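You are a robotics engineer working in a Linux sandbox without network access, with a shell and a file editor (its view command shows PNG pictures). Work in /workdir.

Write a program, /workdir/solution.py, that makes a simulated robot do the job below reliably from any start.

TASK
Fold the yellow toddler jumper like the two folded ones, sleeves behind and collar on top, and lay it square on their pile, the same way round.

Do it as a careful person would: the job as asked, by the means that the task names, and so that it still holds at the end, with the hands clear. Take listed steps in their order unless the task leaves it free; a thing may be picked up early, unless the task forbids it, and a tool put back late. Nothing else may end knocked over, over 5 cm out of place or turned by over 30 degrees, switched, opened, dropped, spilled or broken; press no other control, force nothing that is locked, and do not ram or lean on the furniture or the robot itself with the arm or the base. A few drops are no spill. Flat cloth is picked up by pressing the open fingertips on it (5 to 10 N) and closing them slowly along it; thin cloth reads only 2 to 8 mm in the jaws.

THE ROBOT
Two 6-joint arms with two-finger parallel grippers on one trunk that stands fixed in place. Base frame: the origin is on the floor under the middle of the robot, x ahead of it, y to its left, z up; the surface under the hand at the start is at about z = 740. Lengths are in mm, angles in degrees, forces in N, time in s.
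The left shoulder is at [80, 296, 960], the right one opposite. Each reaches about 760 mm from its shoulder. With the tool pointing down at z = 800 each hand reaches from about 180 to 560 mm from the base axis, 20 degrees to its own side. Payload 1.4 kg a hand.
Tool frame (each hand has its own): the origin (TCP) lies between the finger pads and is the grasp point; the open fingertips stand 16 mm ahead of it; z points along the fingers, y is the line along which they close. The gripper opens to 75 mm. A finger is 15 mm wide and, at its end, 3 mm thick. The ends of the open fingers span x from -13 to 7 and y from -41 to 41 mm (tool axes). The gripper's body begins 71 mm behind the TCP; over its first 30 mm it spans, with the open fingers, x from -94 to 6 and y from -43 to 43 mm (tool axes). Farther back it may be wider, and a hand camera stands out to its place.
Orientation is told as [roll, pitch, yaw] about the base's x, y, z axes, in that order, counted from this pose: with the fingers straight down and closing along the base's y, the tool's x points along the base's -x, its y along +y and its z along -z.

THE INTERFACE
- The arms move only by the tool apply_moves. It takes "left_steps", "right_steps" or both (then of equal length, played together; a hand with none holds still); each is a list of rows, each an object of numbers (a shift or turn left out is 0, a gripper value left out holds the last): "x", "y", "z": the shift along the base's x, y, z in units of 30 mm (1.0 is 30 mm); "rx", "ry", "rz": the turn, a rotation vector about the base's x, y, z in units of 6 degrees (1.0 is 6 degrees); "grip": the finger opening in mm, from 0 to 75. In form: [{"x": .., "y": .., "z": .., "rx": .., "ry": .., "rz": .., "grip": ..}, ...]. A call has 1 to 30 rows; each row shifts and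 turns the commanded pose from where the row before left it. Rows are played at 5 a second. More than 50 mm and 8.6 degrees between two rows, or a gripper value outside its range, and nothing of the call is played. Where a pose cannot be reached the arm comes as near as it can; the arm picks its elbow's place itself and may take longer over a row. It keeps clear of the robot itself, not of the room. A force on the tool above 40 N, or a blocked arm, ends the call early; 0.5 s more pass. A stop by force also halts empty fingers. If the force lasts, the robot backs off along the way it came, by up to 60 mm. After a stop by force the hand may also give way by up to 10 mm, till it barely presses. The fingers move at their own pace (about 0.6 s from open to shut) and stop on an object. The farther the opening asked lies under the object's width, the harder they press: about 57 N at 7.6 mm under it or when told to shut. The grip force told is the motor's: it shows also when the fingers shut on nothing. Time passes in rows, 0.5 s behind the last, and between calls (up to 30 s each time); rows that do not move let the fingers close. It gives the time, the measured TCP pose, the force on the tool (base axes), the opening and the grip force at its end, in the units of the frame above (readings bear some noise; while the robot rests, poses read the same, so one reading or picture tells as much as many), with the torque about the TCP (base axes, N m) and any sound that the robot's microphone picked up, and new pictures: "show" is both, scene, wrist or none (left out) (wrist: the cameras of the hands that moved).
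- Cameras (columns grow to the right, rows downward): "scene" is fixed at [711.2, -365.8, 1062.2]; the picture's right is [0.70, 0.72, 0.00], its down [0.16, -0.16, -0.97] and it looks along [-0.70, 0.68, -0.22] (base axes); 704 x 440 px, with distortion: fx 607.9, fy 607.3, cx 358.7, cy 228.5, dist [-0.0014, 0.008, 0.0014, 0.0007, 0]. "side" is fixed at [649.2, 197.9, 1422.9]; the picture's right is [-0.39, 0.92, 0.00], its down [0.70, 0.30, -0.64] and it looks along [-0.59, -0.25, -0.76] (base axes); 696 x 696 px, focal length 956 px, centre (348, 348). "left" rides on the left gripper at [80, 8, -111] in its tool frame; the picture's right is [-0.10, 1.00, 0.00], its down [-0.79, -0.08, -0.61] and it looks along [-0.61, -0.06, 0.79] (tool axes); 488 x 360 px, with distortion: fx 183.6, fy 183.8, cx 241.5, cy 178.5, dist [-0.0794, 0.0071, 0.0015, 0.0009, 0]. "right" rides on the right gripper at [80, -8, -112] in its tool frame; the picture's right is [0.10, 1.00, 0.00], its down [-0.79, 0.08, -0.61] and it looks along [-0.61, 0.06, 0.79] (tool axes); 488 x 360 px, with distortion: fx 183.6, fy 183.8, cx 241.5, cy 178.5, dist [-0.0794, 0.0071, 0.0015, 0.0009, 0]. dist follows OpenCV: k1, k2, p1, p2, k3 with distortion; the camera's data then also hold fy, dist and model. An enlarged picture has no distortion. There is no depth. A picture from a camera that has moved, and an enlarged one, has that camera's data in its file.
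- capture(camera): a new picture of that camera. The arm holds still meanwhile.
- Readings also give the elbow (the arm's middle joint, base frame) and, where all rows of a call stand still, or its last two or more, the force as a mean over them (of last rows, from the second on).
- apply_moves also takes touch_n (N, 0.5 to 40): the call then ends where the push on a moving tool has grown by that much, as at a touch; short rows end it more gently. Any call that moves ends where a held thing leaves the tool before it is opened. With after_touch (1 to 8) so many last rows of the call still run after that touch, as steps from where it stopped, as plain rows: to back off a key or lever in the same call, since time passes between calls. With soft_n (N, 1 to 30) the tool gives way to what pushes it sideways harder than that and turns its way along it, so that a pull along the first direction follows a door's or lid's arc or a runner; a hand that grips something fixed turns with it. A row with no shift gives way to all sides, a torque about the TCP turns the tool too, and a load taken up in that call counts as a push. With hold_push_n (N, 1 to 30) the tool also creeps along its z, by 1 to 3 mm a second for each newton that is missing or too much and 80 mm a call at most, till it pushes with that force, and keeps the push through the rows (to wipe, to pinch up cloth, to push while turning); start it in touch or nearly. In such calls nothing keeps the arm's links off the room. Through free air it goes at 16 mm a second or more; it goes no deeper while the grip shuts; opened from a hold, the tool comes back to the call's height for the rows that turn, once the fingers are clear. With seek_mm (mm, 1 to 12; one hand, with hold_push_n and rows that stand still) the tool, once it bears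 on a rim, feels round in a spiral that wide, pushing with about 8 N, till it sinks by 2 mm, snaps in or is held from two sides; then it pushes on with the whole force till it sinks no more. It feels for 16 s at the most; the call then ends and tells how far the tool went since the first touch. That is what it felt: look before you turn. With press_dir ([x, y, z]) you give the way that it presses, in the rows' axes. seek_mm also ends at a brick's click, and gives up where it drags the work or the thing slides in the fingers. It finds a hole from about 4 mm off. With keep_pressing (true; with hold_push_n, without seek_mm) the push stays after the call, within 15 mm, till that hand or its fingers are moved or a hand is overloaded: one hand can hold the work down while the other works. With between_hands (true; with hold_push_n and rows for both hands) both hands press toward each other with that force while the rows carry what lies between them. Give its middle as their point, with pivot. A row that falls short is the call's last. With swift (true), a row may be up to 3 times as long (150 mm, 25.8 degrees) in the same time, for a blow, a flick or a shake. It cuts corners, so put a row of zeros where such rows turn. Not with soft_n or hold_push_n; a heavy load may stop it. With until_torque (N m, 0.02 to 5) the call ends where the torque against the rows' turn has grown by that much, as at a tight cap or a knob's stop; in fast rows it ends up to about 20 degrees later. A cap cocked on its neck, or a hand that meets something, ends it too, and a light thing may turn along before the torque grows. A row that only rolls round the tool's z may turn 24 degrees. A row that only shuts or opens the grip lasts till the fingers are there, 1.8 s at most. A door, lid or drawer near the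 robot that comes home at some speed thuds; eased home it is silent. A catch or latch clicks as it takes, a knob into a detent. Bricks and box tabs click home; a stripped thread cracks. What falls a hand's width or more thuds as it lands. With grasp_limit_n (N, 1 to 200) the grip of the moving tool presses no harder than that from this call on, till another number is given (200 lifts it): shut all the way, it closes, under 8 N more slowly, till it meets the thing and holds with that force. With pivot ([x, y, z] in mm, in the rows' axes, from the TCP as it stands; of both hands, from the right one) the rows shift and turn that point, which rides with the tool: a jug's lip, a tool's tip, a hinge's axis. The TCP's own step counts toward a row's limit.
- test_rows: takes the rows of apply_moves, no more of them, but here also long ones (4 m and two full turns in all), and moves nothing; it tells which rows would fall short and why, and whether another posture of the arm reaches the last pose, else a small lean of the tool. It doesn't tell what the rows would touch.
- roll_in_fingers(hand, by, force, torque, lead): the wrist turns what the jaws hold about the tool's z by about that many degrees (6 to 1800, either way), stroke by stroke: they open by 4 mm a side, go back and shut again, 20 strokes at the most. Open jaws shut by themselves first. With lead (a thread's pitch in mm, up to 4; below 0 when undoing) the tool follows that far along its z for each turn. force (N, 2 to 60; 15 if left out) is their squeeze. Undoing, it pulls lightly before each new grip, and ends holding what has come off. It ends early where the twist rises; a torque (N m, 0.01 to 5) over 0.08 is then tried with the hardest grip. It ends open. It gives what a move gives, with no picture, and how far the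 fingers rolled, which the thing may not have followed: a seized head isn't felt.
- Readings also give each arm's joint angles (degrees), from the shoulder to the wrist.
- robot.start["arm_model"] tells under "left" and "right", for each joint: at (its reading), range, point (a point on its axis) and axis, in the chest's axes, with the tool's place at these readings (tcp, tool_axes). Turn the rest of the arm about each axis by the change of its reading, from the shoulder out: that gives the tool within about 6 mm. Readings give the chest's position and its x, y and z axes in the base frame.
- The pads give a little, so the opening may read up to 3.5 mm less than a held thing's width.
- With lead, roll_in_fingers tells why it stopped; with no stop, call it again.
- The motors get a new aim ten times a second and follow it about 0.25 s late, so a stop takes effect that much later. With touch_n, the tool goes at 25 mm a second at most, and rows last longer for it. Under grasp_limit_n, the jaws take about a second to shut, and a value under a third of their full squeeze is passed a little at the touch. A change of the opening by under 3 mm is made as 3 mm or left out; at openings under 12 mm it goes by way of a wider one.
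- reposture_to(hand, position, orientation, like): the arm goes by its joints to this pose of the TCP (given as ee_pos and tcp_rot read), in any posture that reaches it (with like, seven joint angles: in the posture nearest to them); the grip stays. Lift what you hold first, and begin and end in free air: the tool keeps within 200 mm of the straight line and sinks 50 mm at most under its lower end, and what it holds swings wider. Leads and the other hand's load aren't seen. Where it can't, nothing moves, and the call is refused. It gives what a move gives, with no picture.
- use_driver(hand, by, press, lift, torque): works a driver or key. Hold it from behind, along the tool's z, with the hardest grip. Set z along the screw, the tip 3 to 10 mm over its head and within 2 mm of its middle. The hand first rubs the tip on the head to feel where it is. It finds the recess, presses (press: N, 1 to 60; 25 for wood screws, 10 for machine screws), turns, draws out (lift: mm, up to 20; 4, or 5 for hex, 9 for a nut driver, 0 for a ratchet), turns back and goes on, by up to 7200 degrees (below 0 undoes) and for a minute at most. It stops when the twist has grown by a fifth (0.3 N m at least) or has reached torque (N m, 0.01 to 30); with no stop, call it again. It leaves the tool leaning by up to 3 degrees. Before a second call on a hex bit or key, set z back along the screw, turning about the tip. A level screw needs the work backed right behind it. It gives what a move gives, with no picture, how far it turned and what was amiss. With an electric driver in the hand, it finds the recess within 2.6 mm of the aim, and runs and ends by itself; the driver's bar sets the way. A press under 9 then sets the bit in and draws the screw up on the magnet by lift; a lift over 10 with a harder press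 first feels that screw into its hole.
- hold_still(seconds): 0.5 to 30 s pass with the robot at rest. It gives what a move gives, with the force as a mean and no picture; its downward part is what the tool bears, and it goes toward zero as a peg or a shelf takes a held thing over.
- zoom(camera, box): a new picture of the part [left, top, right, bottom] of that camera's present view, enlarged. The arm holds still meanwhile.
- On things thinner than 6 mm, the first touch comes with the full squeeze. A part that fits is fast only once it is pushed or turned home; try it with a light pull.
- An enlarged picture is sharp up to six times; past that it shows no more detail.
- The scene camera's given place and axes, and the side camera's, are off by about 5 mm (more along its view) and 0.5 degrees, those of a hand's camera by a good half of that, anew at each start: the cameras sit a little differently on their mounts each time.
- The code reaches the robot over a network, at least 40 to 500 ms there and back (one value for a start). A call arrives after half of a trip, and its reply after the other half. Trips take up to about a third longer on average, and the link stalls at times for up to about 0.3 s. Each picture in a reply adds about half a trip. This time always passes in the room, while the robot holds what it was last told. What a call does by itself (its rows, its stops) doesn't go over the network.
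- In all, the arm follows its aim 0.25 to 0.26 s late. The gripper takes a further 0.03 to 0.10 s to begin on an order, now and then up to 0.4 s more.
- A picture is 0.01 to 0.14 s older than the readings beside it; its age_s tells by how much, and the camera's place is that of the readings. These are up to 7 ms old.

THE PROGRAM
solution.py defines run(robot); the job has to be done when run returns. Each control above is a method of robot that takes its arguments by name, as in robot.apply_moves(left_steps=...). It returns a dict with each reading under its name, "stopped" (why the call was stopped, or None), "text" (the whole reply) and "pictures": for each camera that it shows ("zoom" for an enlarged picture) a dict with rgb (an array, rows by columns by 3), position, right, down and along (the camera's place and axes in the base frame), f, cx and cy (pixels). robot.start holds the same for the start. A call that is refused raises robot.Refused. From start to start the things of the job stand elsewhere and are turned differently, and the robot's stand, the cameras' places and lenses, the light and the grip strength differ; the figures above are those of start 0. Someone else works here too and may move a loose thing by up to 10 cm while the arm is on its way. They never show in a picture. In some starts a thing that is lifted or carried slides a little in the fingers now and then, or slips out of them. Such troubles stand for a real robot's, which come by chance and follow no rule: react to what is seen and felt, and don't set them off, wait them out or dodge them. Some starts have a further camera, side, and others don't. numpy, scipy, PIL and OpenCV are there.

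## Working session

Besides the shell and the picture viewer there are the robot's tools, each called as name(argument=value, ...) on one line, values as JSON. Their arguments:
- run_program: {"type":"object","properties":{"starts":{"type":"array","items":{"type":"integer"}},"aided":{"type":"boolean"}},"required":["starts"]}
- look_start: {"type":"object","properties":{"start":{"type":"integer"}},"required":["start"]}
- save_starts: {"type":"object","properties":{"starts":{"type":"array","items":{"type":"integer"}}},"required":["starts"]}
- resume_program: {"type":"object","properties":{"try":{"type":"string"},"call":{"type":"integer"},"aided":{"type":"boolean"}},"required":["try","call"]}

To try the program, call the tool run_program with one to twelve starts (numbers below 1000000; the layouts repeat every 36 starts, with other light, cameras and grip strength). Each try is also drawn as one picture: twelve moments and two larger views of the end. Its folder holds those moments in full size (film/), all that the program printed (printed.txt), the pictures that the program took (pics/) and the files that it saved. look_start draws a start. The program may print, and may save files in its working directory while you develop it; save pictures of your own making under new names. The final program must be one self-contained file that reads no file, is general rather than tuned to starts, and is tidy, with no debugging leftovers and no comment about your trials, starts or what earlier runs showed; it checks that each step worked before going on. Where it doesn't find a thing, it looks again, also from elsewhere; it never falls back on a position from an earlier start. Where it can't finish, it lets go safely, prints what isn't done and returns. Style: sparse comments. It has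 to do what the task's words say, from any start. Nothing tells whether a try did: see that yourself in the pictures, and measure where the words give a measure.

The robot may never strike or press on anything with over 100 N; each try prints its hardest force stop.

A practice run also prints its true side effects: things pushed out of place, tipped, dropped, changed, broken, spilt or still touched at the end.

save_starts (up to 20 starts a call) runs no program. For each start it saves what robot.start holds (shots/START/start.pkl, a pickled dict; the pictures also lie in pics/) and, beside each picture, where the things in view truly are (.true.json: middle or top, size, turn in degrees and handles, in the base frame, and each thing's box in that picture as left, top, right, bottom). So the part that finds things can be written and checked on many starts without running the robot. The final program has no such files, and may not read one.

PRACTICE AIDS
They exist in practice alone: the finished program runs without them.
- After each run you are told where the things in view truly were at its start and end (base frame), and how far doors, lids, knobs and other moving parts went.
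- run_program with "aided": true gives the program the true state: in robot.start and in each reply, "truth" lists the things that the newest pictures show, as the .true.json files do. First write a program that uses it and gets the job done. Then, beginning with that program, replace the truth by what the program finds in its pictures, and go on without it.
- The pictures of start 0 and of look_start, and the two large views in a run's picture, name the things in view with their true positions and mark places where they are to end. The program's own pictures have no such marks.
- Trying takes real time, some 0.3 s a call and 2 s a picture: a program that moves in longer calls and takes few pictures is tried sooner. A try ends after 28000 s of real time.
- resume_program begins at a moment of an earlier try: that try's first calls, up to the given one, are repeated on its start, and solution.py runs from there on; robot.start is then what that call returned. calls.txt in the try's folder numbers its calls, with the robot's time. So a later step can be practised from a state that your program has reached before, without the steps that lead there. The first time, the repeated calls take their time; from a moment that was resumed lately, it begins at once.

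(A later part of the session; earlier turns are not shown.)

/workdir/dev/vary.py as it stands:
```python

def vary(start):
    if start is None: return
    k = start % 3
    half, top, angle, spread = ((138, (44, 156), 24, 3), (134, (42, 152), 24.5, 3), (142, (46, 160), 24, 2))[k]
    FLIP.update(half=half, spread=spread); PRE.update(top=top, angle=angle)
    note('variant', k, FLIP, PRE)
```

```bash
cd /workdir/dev && ls -la && wc -l core_*.py job.py devwrap.py vary.py && cat build.sh && cat job.py
```

```text
total 17736
drwxr-xr-x 3 agent agent    4096 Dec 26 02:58 .
drwxr-xr-x 8 agent agent    4096 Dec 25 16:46 ..
-rwxr-xr-x 1 agent agent     110 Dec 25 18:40 build.sh
-rw-r--r-- 1 agent agent 3300403 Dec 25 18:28 cal3.pkl
-rw-r--r-- 1 agent agent    1509 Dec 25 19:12 cal4.py
-rw-r--r-- 1 agent agent     782 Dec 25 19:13 cal5.py
-rw-r--r-- 1 agent agent 9422911 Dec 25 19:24 cal6.pkl
-rw-r--r-- 1 agent agent    5270 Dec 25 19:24 cal6.py
-rw-r--r-- 1 agent agent    1138 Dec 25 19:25 cal7.py
-rw-r--r-- 1 agent agent    4915 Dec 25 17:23 calib2.py
-rw-r--r-- 1 agent agent    4079 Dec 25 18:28 calib3.py
-rw-r--r-- 1 agent agent     609 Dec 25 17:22 calib_an.py
-rw-r--r-- 1 agent agent    1571 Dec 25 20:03 clear.py
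-rw-r--r-- 1 agent agent    5248 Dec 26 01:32 core_arm.py
-rw-r--r-- 1 agent agent    4758 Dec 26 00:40 core_arm_025.py
-rw-r--r-- 1 agent agent    9267 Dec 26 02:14 core_eye.py
-rw-r--r-- 1 agent agent    7678 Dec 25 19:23 core_eye_012.py
-rw-r--r-- 1 agent agent    8646 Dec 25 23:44 core_eye_018.py
-rw-r--r-- 1 agent agent    8774 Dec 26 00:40 core_eye_025.py
-rw-r--r-- 1 agent agent    8823 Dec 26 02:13 core_eye_028.py
-rw-r--r-- 1 agent agent    6322 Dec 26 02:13 core_rig.py
-rw-r--r-- 1 agent agent    5390 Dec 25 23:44 core_rig_018.py
-rw-r--r-- 1 agent agent    5250 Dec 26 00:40 core_rig_025.py
-rw-r--r-- 1 agent agent    6082 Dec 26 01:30 core_rig_027.py
-rw-r--r-- 1 agent agent    6286 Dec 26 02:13 core_rig_028.py
-rw-r--r-- 1 agent agent     394 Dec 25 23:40 crop.py
-rw-r--r-- 1 agent agent    3723 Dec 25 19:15 design.py
-rw-r--r-- 1 agent agent    1710 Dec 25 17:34 devproxy.py
-rw-r--r-- 1 agent agent    4379 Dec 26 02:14 devwrap.py
-rw-r--r-- 1 agent agent     449 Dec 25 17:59 dry.py
-rw-r--r-- 1 agent agent    1107 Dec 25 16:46 e1.py
-rw-r--r-- 1 agent agent    1377 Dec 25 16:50 e2.py
-rw-r--r-- 1 agent agent    1144 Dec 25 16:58 e3.py
-rw-r--r-- 1 agent agent    1180 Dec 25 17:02 e4.py
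-rw-r--r-- 1 agent agent    1978 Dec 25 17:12 e5.py
-rw-r--r-- 1 agent agent    6631 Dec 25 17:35 e6.py
-rw-r--r-- 1 agent agent    6333 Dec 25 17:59 e7.py
-rw-r--r-- 1 agent agent    1541 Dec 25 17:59 ecommon.py
-rw-r--r-- 1 agent agent    6485 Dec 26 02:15 fake.py
-rw-r--r-- 1 agent agent     539 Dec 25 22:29 fakeres.py
-rw-r--r-- 1 agent agent     688 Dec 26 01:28 hang.py
-rw-r--r-- 1 agent agent   21692 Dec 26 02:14 job.py
-rw-r--r-- 1 agent agent   11811 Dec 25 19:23 job_012.py
-rw-r--r-- 1 agent agent   11356 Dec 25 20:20 job_014.py
-rw-r--r-- 1 agent agent   14192 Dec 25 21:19 job_016.py
-rw-r--r-- 1 agent agent   15423 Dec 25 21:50 job_017.py
-rw-r--r-- 1 agent agent   13483 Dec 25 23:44 job_018.py
-rw-r--r-- 1 agent agent   17172 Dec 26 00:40 job_025.py
-rw-r--r-- 1 agent agent   18555 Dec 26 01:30 job_027.py
-rw-r--r-- 1 agent agent   19189 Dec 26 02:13 job_028.py
-rw-r--r-- 1 agent agent    2785 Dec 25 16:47 kin.py
-rw-r--r-- 1 agent agent    6952 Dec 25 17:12 lib0.py
-rw-r--r-- 1 agent agent    3147 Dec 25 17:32 lib1.py
-rw-r--r-- 1 agent agent     833 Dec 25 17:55 look.py
-rw-r--r-- 1 agent agent    3801 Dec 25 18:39 old_core_rig.py
-rw-r--r-- 1 agent agent     715 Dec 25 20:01 pv.py
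-rwxr-xr-x 1 agent agent     553 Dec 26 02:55 rep.sh
-rwxr-xr-x 1 agent agent     357 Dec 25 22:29 res.sh
-rw-r--r-- 1 agent agent    1786 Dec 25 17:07 sheet.py
-rw-r--r-- 1 agent agent   35916 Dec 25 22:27 sol_018.py
-rw-r--r-- 1 agent agent    1697 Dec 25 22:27 state.py
drwxr-xr-x 2 agent agent    4096 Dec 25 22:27 states
-rw-r--r-- 1 agent agent     736 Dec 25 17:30 t1.py
-rw-r--r-- 1 agent agent    1154 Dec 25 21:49 t10.py
-rw-r--r-- 1 agent agent     776 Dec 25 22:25 t11.py
-rw-r--r-- 1 agent agent     716 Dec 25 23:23 t12.py
-rw-r--r-- 1 agent agent    2003 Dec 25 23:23 t13.py
-rw-r--r-- 1 agent agent     868 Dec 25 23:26 t14.py
-rw-r--r-- 1 agent agent     679 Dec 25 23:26 t15.py
-rw-r--r-- 1 agent agent    1096 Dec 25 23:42 t16.py
-rw-r--r-- 1 agent agent     752 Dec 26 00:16 t17.py
-rw-r--r-- 1 agent agent     998 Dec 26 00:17 t18.py
-rw-r--r-- 1 agent agent     988 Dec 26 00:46 t19.py
-rw-r--r-- 1 agent agent     807 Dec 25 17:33 t2.py
-rw-r--r-- 1 agent agent    1186 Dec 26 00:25 t20.py
-rw-r--r-- 1 agent agent    1412 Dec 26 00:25 t21.py
-rw-r--r-- 1 agent agent    1432 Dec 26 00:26 t22.py
-rw-r--r-- 1 agent agent    2536 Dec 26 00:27 t23.py
-rw-r--r-- 1 agent agent    1166 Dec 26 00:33 t24.py
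-rw-r--r-- 1 agent agent    1071 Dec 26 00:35 t25.py
-rw-r--r-- 1 agent agent    2375 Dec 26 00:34 t26.py
-rw-r--r-- 1 agent agent     873 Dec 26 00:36 t27.py
-rw-r--r-- 1 agent agent    2061 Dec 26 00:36 t28.py
-rw-r--r-- 1 agent agent    1972 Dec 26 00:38 t29.py
-rw-r--r-- 1 agent agent     456 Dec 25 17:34 t3.py
-rw-r--r-- 1 agent agent     925 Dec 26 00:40 t30.py
-rw-r--r-- 1 agent agent    2534 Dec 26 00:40 t31.py
-rw-r--r-- 1 agent agent     958 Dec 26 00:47 t32.py
-rw-r--r-- 1 agent agent     348 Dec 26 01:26 t33.py
-rw-r--r-- 1 agent agent    1572 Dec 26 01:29 t34.py
-rw-r--r-- 1 agent agent     381 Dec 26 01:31 t35.py
-rw-r--r-- 1 agent agent     859 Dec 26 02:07 t36.py
-rw-r--r-- 1 agent agent     802 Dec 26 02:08 t37.py
-rw-r--r-- 1 agent agent    1371 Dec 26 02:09 t38.py
-rw-r--r-- 1 agent agent     476 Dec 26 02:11 t39.py
-rw-r--r-- 1 agent agent     964 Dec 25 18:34 t4.py
-rw-r--r-- 1 agent agent    1413 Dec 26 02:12 t40.py
-rw-r--r-- 1 agent agent     797 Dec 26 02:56 t41.py
-rw-r--r-- 1 agent agent    1122 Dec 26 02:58 t42.py
-rw-r--r-- 1 agent agent     690 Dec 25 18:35 t5.py
-rw-r--r-- 1 agent agent     972 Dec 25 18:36 t6.py
-rw-r--r-- 1 agent agent    1567 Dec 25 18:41 t7.py
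-rw-r--r-- 1 agent agent     550 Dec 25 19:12 t8.py
-rw-r--r-- 1 agent agent    1243 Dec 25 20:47 t9.py
-rw-r--r-- 1 agent agent     733 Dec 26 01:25 tl.py
-rw-r--r-- 1 agent agent    1571 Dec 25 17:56 tops.py
-rw-r--r-- 1 agent agent    2919 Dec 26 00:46 tv.py
-rw-r--r-- 1 agent agent     287 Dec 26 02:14 vary.py
-rw-r--r-- 1 agent agent 3474033 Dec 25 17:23 views.pkl
-rw-r--r-- 1 agent agent 1234683 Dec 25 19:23 views6.pkl
-rw-r--r-- 1 agent agent    1752 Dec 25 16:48 vis.py
-rw-r--r-- 1 agent agent    2670 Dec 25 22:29 x1.py
-rw-r--r-- 1 agent agent    3146 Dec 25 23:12 x2.py
-rw-r--r-- 1 agent agent    2592 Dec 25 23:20 x3.py
-rw-r--r-- 1 agent agent    2767 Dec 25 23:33 x4.py
-rw-r--r-- 1 agent agent    1653 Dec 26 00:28 x5.py
-rw-r--r-- 1 agent agent     517 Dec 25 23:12 xtail.py
   127 core_arm.py
   120 core_arm_025.py
   177 core_eye.py
   154 core_eye_012.py
   168 core_eye_018.py
   169 core_eye_025.py
   169 core_eye_028.py
   137 core_rig.py
   124 core_rig_018.py
   119 core_rig_025.py
   134 core_rig_027.py
   137 core_rig_028.py
   406 job.py
    72 devwrap.py
     7 vary.py
  2220 total
#!/bin/sh
cd /workdir/dev; cat core_arm.py core_eye.py core_rig.py job.py devwrap.py vary.py > ../solution.py


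FOLD = 85                       # half the width of the folded jumper
WORK = Lie(264, -35, 12)        # where it is folded; turned so that the right wrist can take the finished fold
PILE_TOP = 51
FLIP = dict(half=138, far=445, end=45, spread=3)
SIDES = dict(shift=-10, roll=20, top=52, last=187, limit=16, bite=27, opening=32)
PRE = dict(angle=24, top=(44, 156))
HALF = dict(w=67, over=26, tilt=-7, inset=15, spread=5)
CARRY = dict(tilt=8, bite=45, opening=66, force=7, skew=38, drop=14, w=57, yaw=4, shift=2)


def top_edge(w):
    """How far below the collar's top the shoulder line runs at this distance from the middle."""
    return np.interp(w, OUTLINE[:13, 1], OUTLINE[:13, 0])


class Box:
    """The rectangle that fits a patch of the grid best."""

    def __init__(self, mask):
        points, rim = GRID[mask], rim_of(mask)
        corners = cv2.boxPoints(cv2.minAreaRect(points.astype(np.float32)))
        dx, dy = corners[1] - corners[0]
        yaw = (np.degrees(np.arctan2(dy, dx)) + 45) % 90 - 45
        first = np.r_[points.mean(0), yaw, 3.46 * Lie(0, 0, yaw).own(points).std(0)]
        p = least_squares(lambda p: softened(self.place(p).beyond(rim), 3), first).x
        self.place(p + (0, 0, 0, CELL, CELL))
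        self.sticks_out = self.beyond(rim).max()

    def place(self, numbers):
        self.centre, self.size = Lie(*numbers[:3]), numbers[3:]
        return self

    def beyond(self, points):
        return np.max(abs(self.centre.own(points)) - self.size / 2, axis=1)

    def __str__(self):
        return 'middle %s yaw %.1f size %.0f x %.0f out %.0f' % (self.centre.origin.round(), self.centre.yaw, *self.size, self.sticks_out)


def fit_body(mask, heading):
    """The jumper's frame from its shoulders and its hem, and how badly they fit."""
    rough, rim = Lie(0, 0, heading), rim_of(mask)
    top, hem = np.percentile(rough.own(GRID[mask])[:, 0], (0.1, 99.5))
    s, w = rough.own(rim).T

    def misses(p):
        own = Lie(*p[:3]).own(rim[(s < top + 32) | (s > hem - 25)])
        own[:, 0] -= (p[3] - 373) * (own[:, 0] > 200)
        return Lie(0, 0, 0).beyond(own)
    p = np.r_[rough.at(top + 2, w[s < top + 20].mean())[:2], heading, hem - top]
    for scale in (8, 3):
        p = least_squares(lambda p: softened(misses(p), scale), p, x_scale=(1, 1, 0.3, 1), max_nfev=25).x
    note('body', p.round(1), 'miss %.1f %.1f' % tuple(np.percentile(abs(misses(p)), (50, 80))))
    return Lie(*p[:3]), max(np.median(abs(misses(p))), abs(p[3] - 365) / 8)


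class Job(Rig):
    def park(self, hand):
        return {hand: (vec(330, SIDE[hand] * 285, 910), rpy(0, 0, -SIDE[hand] * 10))}

    def survey(self, height):
        """Maps the jumper from above; height is that of its edges over the table."""
        stations = [pair(Lie(0, 0, 0), *a) for a in ((330, 125, 205), (455, 200, 190), (505, 115, 150, -14, 40))]
        views = self.look(*stations[::1 if self.aim['left'][0][0] < 440 else -1])
        self.mask, self.height = top_view(views, 'jumper', height), height
        if self.mask.sum() * CELL ** 2 < 15000:
            views += self.look(*[pair(Lie(0, 0, 0), 430, 250, 260, 0, yaw) for yaw in (-40, 40)])
            self.mask = top_view(views, 'jumper', height)
        if self.mask.sum() * CELL ** 2 < 15000:
            raise Failed('the jumper is not to be seen')
        return views

    def edge(self, hand, s, span=7):
        """How far the jumper reaches out on this hand's side, about s below the collar's top."""
        own = self.lie.own(GRID[self.mask])
        return (SIDE[hand] * own[abs(own[:, 0] - s) < span, 1]).max(initial=0)

    def unmoved(self, poses, opening, lean):
        """Goes to these poses over the jumper and tells whether its edges there still lie as mapped."""
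        views = self.look({**{h: self.park(h)[h] for h in SIDE}, **poses}, grip=opening, lean=lean)
        points = edge_points(views, height=self.height) if views else np.zeros((0, 2))
        points = points[cKDTree([p[:2] for p, _ in poses.values()]).query(points)[0] < 190]
        if len(points): note('moved?', len(points), np.percentile(cKDTree(rim_of(self.mask)).query(points)[0], (50, 75, 90)).round(1))
        return len(points) < 10 or np.median(cKDTree(rim_of(self.mask)).query(points)[0]) < 16

    def take(self, spots, opening, force, lean):
        """Pinches the cloth at {hand: pose}, provided that it still lies as it was mapped."""
        spots = {h: (p, self.arms[h].leaned(p, R, lean)) for h, (p, R) in spots.items()}
        if not self.unmoved(raised(spots, 70), opening, lean):
            raise Stopped('the jumper has moved')
        for attempt in range(3):
            held = self.pinch(spots, opening, force + attempt, lean)
            note('pinch', attempt, [self.state[h + '_grip_width'] for h in spots])
            if held:
                return
            self.let_go(spots, opening, 20 * Z)
        raise Stopped('the fingers closed on nothing')

    def set_down(self):
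        """Lowers what the hands hold, opens them and lifts them clear."""
        holding = [h for h in SIDE if self.holds(h) and self.aim[h][0][2] > TABLE + 90]
        with suppress(Failed):
            if holding:
                self.move({h: (np.r_[self.aim[h][0][:2], TABLE + 90], self.aim[h][1]) for h in holding}, step=25)
        with suppress(Failed):
            self.play([(dict(self.aim), 36)] * 2)
        with suppress(Failed):
            self.move({h: (np.r_[p[:2], max(p[2], TABLE + 140)], R) for h, (p, R) in self.aim.items()})

    def until(self, step, worked, complaint=None, tries=3):
        """Repeats a step until a look shows that it has worked."""
        for _ in range(tries):
            try:
                step()
            except Stopped as stop:
                note('STOP', stop)
                print(f'{step.__name__} was cut short: {stop}')
                self.set_down()
            if worked():
                return
        if complaint:
            raise Failed(complaint)

    def find_jumper(self):
        """Finds the spread jumper, and the errors of arms and cameras from its outline."""
        for attempt in range(3):
            views = self.survey(2)
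            line = Lie(0, np.clip(GRID[self.mask][:, 1].mean(), -50, 50), 0)
            views += self.look(*[pair(line, *a) for a in (
                (365, 135, 160, -30, 0), (280, 200, 100, 10, -30), (400, 200, 100, -30, 45),
                (400, 170, 100, 0, 90), (540, 125, 150, -40, 90), (600, 120, 110, -40, 0))])
            middle = GRID[top_view(views, 'jumper', 2)].mean(0)
            lie = fit_lie(edge_points(views), Lie(*middle + (185, 0), 180))
            self.lie, miss = calibrate(views, lie, list(self.arms.values()))
            self.mask = top_view(views, 'jumper', 2)
            note('jumper', self.lie.numbers.round(1), 'miss %.1f' % miss, len(views), [np.degrees(a.errors[:6]).round(1) for a in self.arms.values()])
            if miss < 2.5:
                return views
        raise Failed('the jumper does not lie spread out')

    def refit(self, height, slack):
        """Maps the jumper again, and follows it if it has shifted by more than the slack."""
        self.survey(height)
        lie, miss = fit_body(self.mask, self.lie.heading)
        if miss > 6:
            raise Failed('the jumper lies rumpled')
        if np.linalg.norm(lie.at(0, 130) - self.lie.at(0, 130)) + 2 * abs(lie.heading - self.lie.heading) > slack:
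            self.lie = lie
        note('widths', [[int(self.edge(h, s)) for s in (40, 100, 160, 200, 260, 310, 345)] for h in SIDE])

    def outspread(self):
        return [h for h in SIDE if self.edge(h, 240, 60) > 295]

    def sleeves_are_in(self):
        self.refit(4, 25)
        return not self.outspread()

    def sleeves_in(self):
        """Turns each outspread sleeve over, so that it lies along the side."""
        hands = self.outspread()
        angle, spot = PRE['angle'], vec(236, 355)
        across = vec(-np.sin(np.radians(angle)), np.cos(np.radians(angle)))
        r = (spot - PRE['top']) @ across - 14

        def at(place, height, tilt=0):
            return {h: pose for h, pose in pair(self.lie, *place, height, 0, angle, tilt).items() if h in hands}
        self.take(at(spot, 1), 34, 6, -Y)
        middle = spot - (r + 14) * across
        self.move(*[at(middle + r * c * across, 14 + r * s, min(a / 5, 20)) for a, c, s in arc(0.85)], step=30)
        self.move(at(middle - (r + 2) * across, 15, 20), grip=34)
        last = middle - (r + 12) * across
        self.move(at(last, 22, 20), at(last - (10, 0), 50, 20), at(last - (70, 0), 100), step=30)

    def turn_over(self):
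        """Lifts the jumper by its shoulders and lays it down toward the robot, on its face."""
        w, far, end = (FLIP[k] for k in ('half', 'far', 'end'))
        s = top_edge(w) + 13
        self.take(pair(self.lie, s, w, 1, -38, 65), 36, 6, -Y)
        x, y = self.lie.at(s, 0)[:2]
        self.lie, w = WORK, w + FLIP['spread']
        self.move(*[pair(Lie(0, y, 0), min(x + dx, 710), w, z, -40, 65) for dx, z in ((25, 80), (90, 190), (130, 300), (130, 390))],
                  step=35, lean=-Y)

        def lead(*stations, **options):
            self.move(*[pair(WORK, s, w, *rest) for s, *rest in stations], lean=WORK.lean, **options)
        lead((far - 20, 395, -40, 65, -52), (far, 385, -40, 65, -54), step=25, rest=5)
        lead((far, 360, -40, 65, -51), (far - 40, 325, -40, 65, -38), (far - 125, 270, -40, 65, -14), (end + 160, 175, -40, 65),
             (end + 80, 85, -33, 75), step=25)
        lead((end + 20, 30, -25, 88), (end, 12, -25, 88), step=25)
        lead((end - 1, 13, -25, 88), grip=30)
        lead((end - 15, 13, -25, 88), (end - 32, 22, -25, 88), (end - 25, 80, -25, 88), step=15)

    def is_turned_over(self):
        self.refit(5, 0)
        return abs(self.lie.heading) < 90

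    def turn_in(self, hand, s, edge, last, over=0):
        """Gathers the edge at (s, edge) and turns it over to the place last."""
        g, lie, roll, opening = SIDE[hand], self.lie, SIDES['roll'], SIDES['opening']

        def pose(place, height, roll=0):
            return {hand: (lie.at(place[0], g * place[1], height), turn(Z, lie.yaw) @ turn(X, g * roll) @ rpy(0, 0, 0))}
        note('turn in', hand, np.r_[s, edge, last].round())
        held, lean = vec(s, edge - SIDES['bite']), lie.slant(g)
        self.take(pose(held + (0, opening / 2), 1), opening, 6, lie.lean)
        middle, r = (held + last) / 2, (held - last) / 2
        rise = min(0.88 * np.linalg.norm(r), SIDES['top'] - 16)
        self.move(*[pose(middle + r * c, 16 + over * a / 180 + rise * np.sin(np.radians(a)), roll * a / 180) for a, c, _ in arc(0.85)],
                  step=18, lean=lean)
        self.move(pose(last - (0, 2), over + 17, roll), grip=32, lean=lean)
        self.move(pose(last - (0, 20), over + 20, roll), pose(last - (0, 40), over + 32, roll), pose(last - (0, 20), 90),
                  pose((last[0], 120), 170), step=40, lean=lean)

    def swing_cuff(self, hand):
        """Takes a cuff that stands out and swings it about the elbow, onto the back."""
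        own = self.lie.own(GRID[self.mask]) * (1, SIDE[hand])
        own = own[own[:, 0] > 200]
        spot, elbow = own[own[:, 1] > own[:, 1].max() - 18].mean(0), vec(170, 0)
        radius, first = np.linalg.norm(spot - elbow), np.arctan2(*(spot - elbow)[::-1])

        def at(angle, height):
            place = elbow + radius * vec(np.cos(angle), np.sin(angle))
            return {hand: pair(self.lie, *place, height, -35, 70)[hand]}
        note('cuff', hand, spot.round())
        self.take(at(first, 1), 34, 6, self.lie.lean)
        angles = np.linspace(first, np.arcsin((FOLD - 22) / radius), 4)
        self.move(*map(at, angles, (28, 32, 28, 20)), step=15, lean=self.lie.lean)
        self.let_go([hand], 30, vec(0, 15, 60))

    def widest(self, hand, first=30, last=340):
        return max((self.edge(hand, s), s) for s in range(first, last + 1, 5))

    def flaw(self, hand):
        """What still stands out on this hand's side: the whole side, the cuff, the shoulder or nothing."""
        usual = np.median([self.edge(hand, s) for s in range(60, 350, 10)])
        if self.edge(hand, 170, 15) > 150:
            return 'side'
        if self.edge(hand, 265, 65) > min(usual, 100) + SIDES['limit']:
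            return 'cuff'
        if self.edge(hand, 70, 45) > 122:
            return 'shoulder'

    def sides_in(self):
        """Turns the sides with the sleeves onto the back, or tucks in what still stands out."""
        for hand in SIDE:
            flaw = self.flaw(hand)
            if flaw == 'side':
                edge, s = self.widest(hand, 160, 180)
                self.turn_in(hand, s, edge, vec(s + SIDES['shift'], SIDES['last'] - edge), 7 * (hand == 'right'))
            elif flaw == 'cuff':
                self.swing_cuff(hand)
            elif flaw == 'shoulder':
                edge, s = self.widest(hand, 30, 110)
                self.turn_in(hand, s, edge, vec(s, 2 * FOLD - 5 - edge))

    def sides_are_in(self):
        self.refit(8, 15)
        return not any(map(self.flaw, SIDE))

    def fold_in_half(self):
        """Lays the shoulders beyond the hem, so that the collar comes up on top."""
        frame, w = Box(self.mask).centre, HALF['w']
        own = frame.own(GRID[self.mask])
        spots = {h: HALF['inset'] + own[abs(own[:, 1] - g * w) < 4, 0].min() for h, g in SIDE.items()}
        hem = np.median([own[abs(own[:, 1] - v) < 4, 0].max() for v in range(-60, 61, 10)])
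        line = (own[:, 0].min() + hem + HALF['over']) / 2
        note('strip', Box(self.mask), 'top %.0f spots %.0f %.0f hem %.0f' % (own[:, 0].min(), *spots.values(), hem))

        def at(a, along, up, tilt=0):
            return {h: pair(frame, line - (line - s) * along, w + HALF['spread'] * a / 180, 2 + 6 * (a > 0) + a / 9 + (line - s) * up,
                            -33 - a / 26, 97 - a / 11, tilt)[h] for h, s in spots.items()}
        self.move(pair(frame, -120, 110, 120, -25, 70), grip=36)
        self.take(at(0, 1, 0, HALF['tilt']), 36, 7, frame.lean)
        self.move(*[at(*station) for station in arc(0.88)], step=25, lean=frame.lean)
        self.let_go(SIDE, 30, vec(0, 25, 70))

    def is_halved(self):
        self.survey(18)
        return Box(self.mask).size.max() < 260

    def find_pile(self, views):
        """Measures the pile from above, beginning where these views show it."""
        for x, y in ((400, -400), (330, -600), (480, -550), (330, -450)):
            for _ in range(2):
                mask = top_view(views, 'pile', 42)
                if mask.sum() * CELL ** 2 < 3000:
                    break
                middle = GRID[mask].mean(0)
                views = self.look(*[{'right': (np.r_[middle + shift, TABLE + z], rpy(0, 0, yaw))}
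                                    for shift, z, yaw in (((-20, 20), 230, 0), ((-50, 50), 150, -30))])
                box = pile_in(views)
                note('pile', box)
                if box and np.linalg.norm(box.centre.origin - middle) < 60:
                    return box
            views = self.look({'right': (vec(x, y, TABLE + 250), rpy(0, 0, -30))})
        raise Failed('the pile is not to be seen')

    def edgewise(self, frame, s, height, tilt, opening=0):
        """The right hand with its far finger's long edge level along the fold, at s in this frame."""
        R = turn(Z, frame.yaw) @ turn(Y, -tilt) @ turn(X, CARRY['skew']) @ rpy(0, 0, -90)
        return {'right': (frame.at(s, CARRY['w'], height) - opening / 2 * R[:, 1], R)}

    def pick_up(self):
        """Shuts the fingers' long edges on the fold and lifts it, so that the jumper hangs flat."""
        self.bite = bite = self.bites.pop(0)
        packet, tilt = Box(self.mask), CARRY['tilt']
        note('packet', packet)
        frame, wide = Lie(*packet.centre.at(-packet.size[0] / 2, 0)[:2], packet.centre.yaw + CARRY['yaw']), bite + 21

        def press(height, share, opening):
            pose = self.edgewise(frame, bite, height, tilt, opening)['right']
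            return {'right': self.arms['right'].pressing(*pose, share * CARRY['force'], CARRY['w'] * frame.lean)}, opening
        self.move({**self.park('left'), **self.edgewise(frame, bite, 120, tilt + 15, wide)}, grip=wide, lean=frame.lean)
        if not self.unmoved(self.edgewise(frame, bite, 60, tilt, wide), wide, frame.lean):
            raise Stopped('the jumper has moved')
        self.play([press(z, k, wide) for z, k in ((42, 0), (32, 0), (23, 0.1), (16, 0.3), (13, 0.6), (12, 1), (12, 1))])
        with suppress(Dropped):
            self.play([press(12, 1, w) for w in (*np.linspace(wide, 13, 8)[1:], 0, 0, 0)], show=True)
        note('clamp', self.state['right_grip_width'])
        if not 3 < self.state['right_grip_width'] < 15:
            self.play([press(12, 0.5, w) for w in (30, 45, wide)])
            self.move(self.edgewise(frame, bite, 70, tilt, wide), step=15, lean=frame.lean)
            raise Stopped('the fingers did not shut evenly on the fold')
        self.move(*[self.edgewise(frame, bite + s, *rest) for s, *rest in ((5, 45, 20), (40, 120, 35), (50, 250, 42))], step=25, lean=frame.lean)

    def is_picked_up(self):
        if not self.holds('right') and not self.is_halved():
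            raise Failed('the jumper has come unfolded')
        return self.holds('right')

    def carry_to_pile(self):
        """Takes the hanging jumper to the pile and makes sure that the pile is still there."""
        for _ in range(3):
            frame = self.pile.centre
            self.move(self.edgewise(frame, 115, 255, 42), step=30, lean=frame.slant(1))
            views = self.look(self.edgewise(frame, 115, 255, 42), grip=None, lean=frame.slant(1))
            points = edge_points(views, 'pile', 40)
            if len(points): note('pile moved?', len(points), np.percentile(abs(self.pile.beyond(points)), (50, 80)).round(1))
            if len(points) > 20 and np.percentile(abs(self.pile.beyond(points)), 80) < 12:
                return
            views = self.look(*[self.edgewise(frame, s, 340, 25) for s in (130, 30)], grip=None, lean=frame.slant(1))
            self.pile = pile_in(views) or self.pile
        raise Failed('the pile is not to be seen')

    def lay_on_pile(self):
        """Lets the jumper hang just beyond the pile and draws its fold across to the near edge."""
        frame = Lie(*self.pile.centre.at(0, CARRY['shift'])[:2], self.pile.centre.yaw)
        less, lean = 0.57 * (self.bite - 35), frame.slant(1)
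        held, low = less - 76, PILE_TOP + CARRY['drop']

        def lead(*stations, show=False):
            self.move(*[self.edgewise(frame, *station) for station in stations], step=15, lean=lean, show=show)

        def opened(tilt, opening):
            return self.edgewise(frame, held, low + opening * np.sin(np.radians(tilt)), tilt, opening)
        endings = [(tilt, wide) for wide in (50, 36) for tilt in (30, 22, 15, 8)]
        end, wide = next(((t, w) for t, w in endings if self.possible('right', opened(t, w + 8)['right'], w)), (8, 28))
        note('end', end, wide)
        lead((120, 228 - less, 45), (114, 196 - less, 45), (68, 178 - less, 42), (20, 148 - less / 2, 25 + end / 2), show=True)
        lead((held + 48, 108, 10 + end * 0.8), (held + 12, 76, end), (held, low, end), show=True)
        with suppress(Stopped):
            self.play([(opened(end, w), w) for w in np.linspace(18, wide, 4)])
        self.move(self.edgewise(frame, held, 140, end, wide), step=15, grip=wide, lean=lean)

    def check_pile(self):
        pile = self.pile.centre
        views = self.look(*[{'right': (pile.at(*place), rpy(0, 0, yaw))} for *place, yaw in ((-10, 20, 250, 0), (50, 20, 220, -20))], grip=75)
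        mask = top_view(views, 'jumper', 68)
        if mask.sum() * CELL ** 2 < 10000:
            raise Failed('the jumper does not lie on the pile')
        box = Box(mask)
        note('on pile', box, 'off', (box.centre.origin - pile.origin).round())
        corners = np.array([box.centre.at(*box.size * (a, b) / 2) for a in (-1, 1) for b in (-1, 1)])
        if abs(abs(pile.own(corners)) - self.pile.size / 2).max() > 28 or box.sticks_out > 18:
            raise Failed('the jumper lies on the pile, but not square and neat')

    def do(self):
        first_views = self.find_jumper()
        self.until(self.sleeves_in, self.sleeves_are_in, 'the sleeves could not be turned in')
        self.until(self.turn_over, self.is_turned_over, 'the jumper could not be turned over')
        self.until(self.sides_in, self.sides_are_in)
        if 'side' in map(self.flaw, SIDE):
            raise Failed('the sides could not be turned in')
        self.until(self.fold_in_half, self.is_halved, 'the jumper could not be folded in half')
        self.move(self.park('left'))
        self.pile, self.bites = self.find_pile(first_views), [CARRY['bite'], 38, 45, 35]
        self.until(self.pick_up, self.is_picked_up, 'the folded jumper could not be picked up', len(self.bites))
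        self.carry_to_pile()
        self.lay_on_pile()
        self.check_pile()


def pile_in(views):
    """The pile's rectangle, if these views show the whole of it."""
    mask = top_view(views, 'pile', 40)
    box = Box(mask) if mask.sum() * CELL ** 2 > 15000 else None
    return box if box and abs(box.size - 172).max() < 18 else None


def arc(flat):
    """Stations of a half circle that is flattened to this share at its top: (degrees, along, up)."""
    for a in (25, 55, 90, 125, 155, 180):
        k = 1 - (1 - flat) * np.sin(np.radians(a))
        yield a, k * np.cos(np.radians(a)), k * np.sin(np.radians(a))
```

```bash
cd /workdir/dev && cat devwrap.py vary.py rep.sh
```

```text
import pickle, time, sys, traceback
class Proxy:
    """Development only: records every call."""
    def __init__(s, robot):
        s.r, s.start, s.log, s.Refused = robot, robot.start, [], getattr(robot, 'Refused', Exception)
        s.f = open('log.txt', 'w'); s.t0 = time.time(); s.rig = None; s.notes = []
    def say(s, *a):
        print(*a, file=s.f, flush=True)
    def where(s):
        f, names = sys._getframe(), []
        while f:
            if isinstance(f.f_locals.get('self'), Rig) and f.f_code.co_name[0] != '<': names.append(f.f_code.co_name)
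            f = f.f_back
        return [n for n in names[::-1] if n not in ('do', 'play', 'move', 'until', 'lead', 'refit', 'sleeves_are_in', 'is_turned_over', 'sides_are_in', 'is_halved', 'is_picked_up')] or ['do']
    def __getattr__(s, name):
        def call(**kw):
            path = s.where(); tag = '/'.join(path)
            if hasattr(s.r, 'fake'): s.r.path = path
            res = getattr(s.r, name)(**kw)
            if name == 'test_rows':
                s.say('test', res['text'][:200]); return res
            s.log.append((tag, dict(res, job=dict(errors={h: a.errors.copy() for h, a in s.rig.arms.items()}, white=dict(s.rig.white), aim=dict(s.rig.aim), sent=dict(s.rig.sent))), {h: a.errors.copy() for h, a in s.rig.arms.items()}))
            s.say('#%d' % len(s.log), tag, name, 't=%s' % res.get('clock'), 'real %.0f' % (time.time() - s.t0), res.get('stopped') or '')
            if tag.endswith(('check_pile/look', 'survey/look')):
                for t in res.get('truth') or []:
                    if t['name'].startswith('yellow'): s.say('TRUTH', {k: t.get(k) for k in ('centre', 'corners', 'top_z', 'neck', 'lies_open')})
            if name == 'apply_moves':
                for h in SIDE:
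                    if h + '_steps' in kw:
                        R = rpy(*res[h + '_tcp_rot']); p = np.array(res[h + '_ee_pos']) + R @ TIP
                        s.say('   ', h[0], len(kw[h + '_steps']), 'tip', p.round(1), res[h + '_tcp_rot'], 'err', (p - s.rig.sent[h][0]).round(1), 'F', res[h + '_ft_force'], 'w', res[h + '_grip_width'], res[h + '_grasp_force'])
                for l in res['text'].split('\n'):
                    if not l.startswith(('clock', 'left_', 'right_', 'chest', 'left joints', 'right joints', 'stopped', 'stops so far')): s.say('    |', l[:300])
            return res
        return call
    def save(s):
        pickle.dump((s.start, s.log), open('log.pkl', 'wb'))

def note(*a):
    PROXY.say('NOTE', *a)

SCENES = [[711, -366, 1062], [642, -620, 1166], [608, -524, 1111], [142, -741, 1112], [494, -621, 1182], [115, -643, 1067], [-109, -534, 1092], [719, -826, 1125], [384, -579, 1184], [41, -667, 1175], [154, -673, 1063], [551, -481, 1088], [687, -478, 1086], [463, -688, 1037], [-75, -1009, 1226], [298, -719, 1091], [764, 475, 1090], [732, 392, 1181], [-43, -678, 1039], [801, -473, 1170], [-16, -846, 1263], [794, 468, 1098], [762, 362, 1145], [410, -720, 1056], [204, -632, 1103], [35, -686, 1169], [202, -637, 1162], [-261, 385, 1167], [740, -450, 1052], [713, -528, 1061], [710, -488, 1026], [-132, -865, 1094], [337, -627, 1102], [248, -1030, 1124], [130, -706, 1064], [-43, -619, 1129]]
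RESUME = []
def run(robot):
    global PROXY
    PROXY = robot = Proxy(robot)
    saved = [d for d in RESUME if abs(d['clock'] - robot.start['clock']) < 0.05]
    if saved:
        d = saved[0]
        robot.start = dict(robot.start, arm_model=d['model'], **{'chest position': d['chest']})
        job = robot.rig = Job(robot)
        for h in SIDE:
            job.arms[h].errors = np.array(d['errors'][h]); job.white[h] = np.array(d['white'][h], np.float32)
            job.aim[h], job.sent[h] = tuple(map(np.array, d['aim'][h])), tuple(map(np.array, d['sent'][h]))
        work = lambda: experiment(job, d)
    else:
        job = robot.rig = Job(robot)
        x = np.array(robot.start['pictures']['scene']['position'])
        vary(int(np.argmin(np.linalg.norm(np.array(SCENES) - x, axis=1))))
        work = job.do
    try:
        work()
    except Exception as e:
        tb = traceback.extract_tb(e.__traceback__)
        note('FAILED', repr(e)[:150], [(t.name, t.lineno) for t in tb[1:]])
        print('FAILED', len(robot.log), repr(e)[:90], [t.name for t in tb[2:]])
        if isinstance(e, Failed): job.set_down()
    finally:
        robot.save()


def vary(start):
    if start is None: return
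    k = start % 3
    half, top, angle, spread = ((138, (44, 156), 24, 3), (134, (42, 152), 24.5, 3), (142, (46, 160), 24, 2))[k]
    FLIP.update(half=half, spread=spread); PRE.update(top=top, angle=angle)
    note('variant', k, FLIP, PRE)
#!/bin/bash
# rep.sh RUN starts
N=$1; S=$2
python3 tv.py $N $S survey:2 230 1.4 7 c; cp ../v/a.png ../v/b.png
python3 tv.py $N $S survey:3 220 1.35 7 c; cp ../v/a.png ../v/c.png
python3 tv.py $N $S check_pile 150 0.92
for s in ${S//,/ }; do echo $s $(grep "NOTE" ../runs/${N}_start$s/log.txt | grep "variant\|widths\|turn in\|pinch\|cuff\|packet\|clamp\|on pile\|STOP\|NOTE end\|FAIL" | sed 's/NOTE //; s/{.*//; s/pinch /p/; s/widths //; s/turn in //; s/, /,/g; s/middle //' | tail -n +1 | awk '!(/^\[\[/ && !seen++)' | tr '\n' ';' | cut -c1-760); done
```

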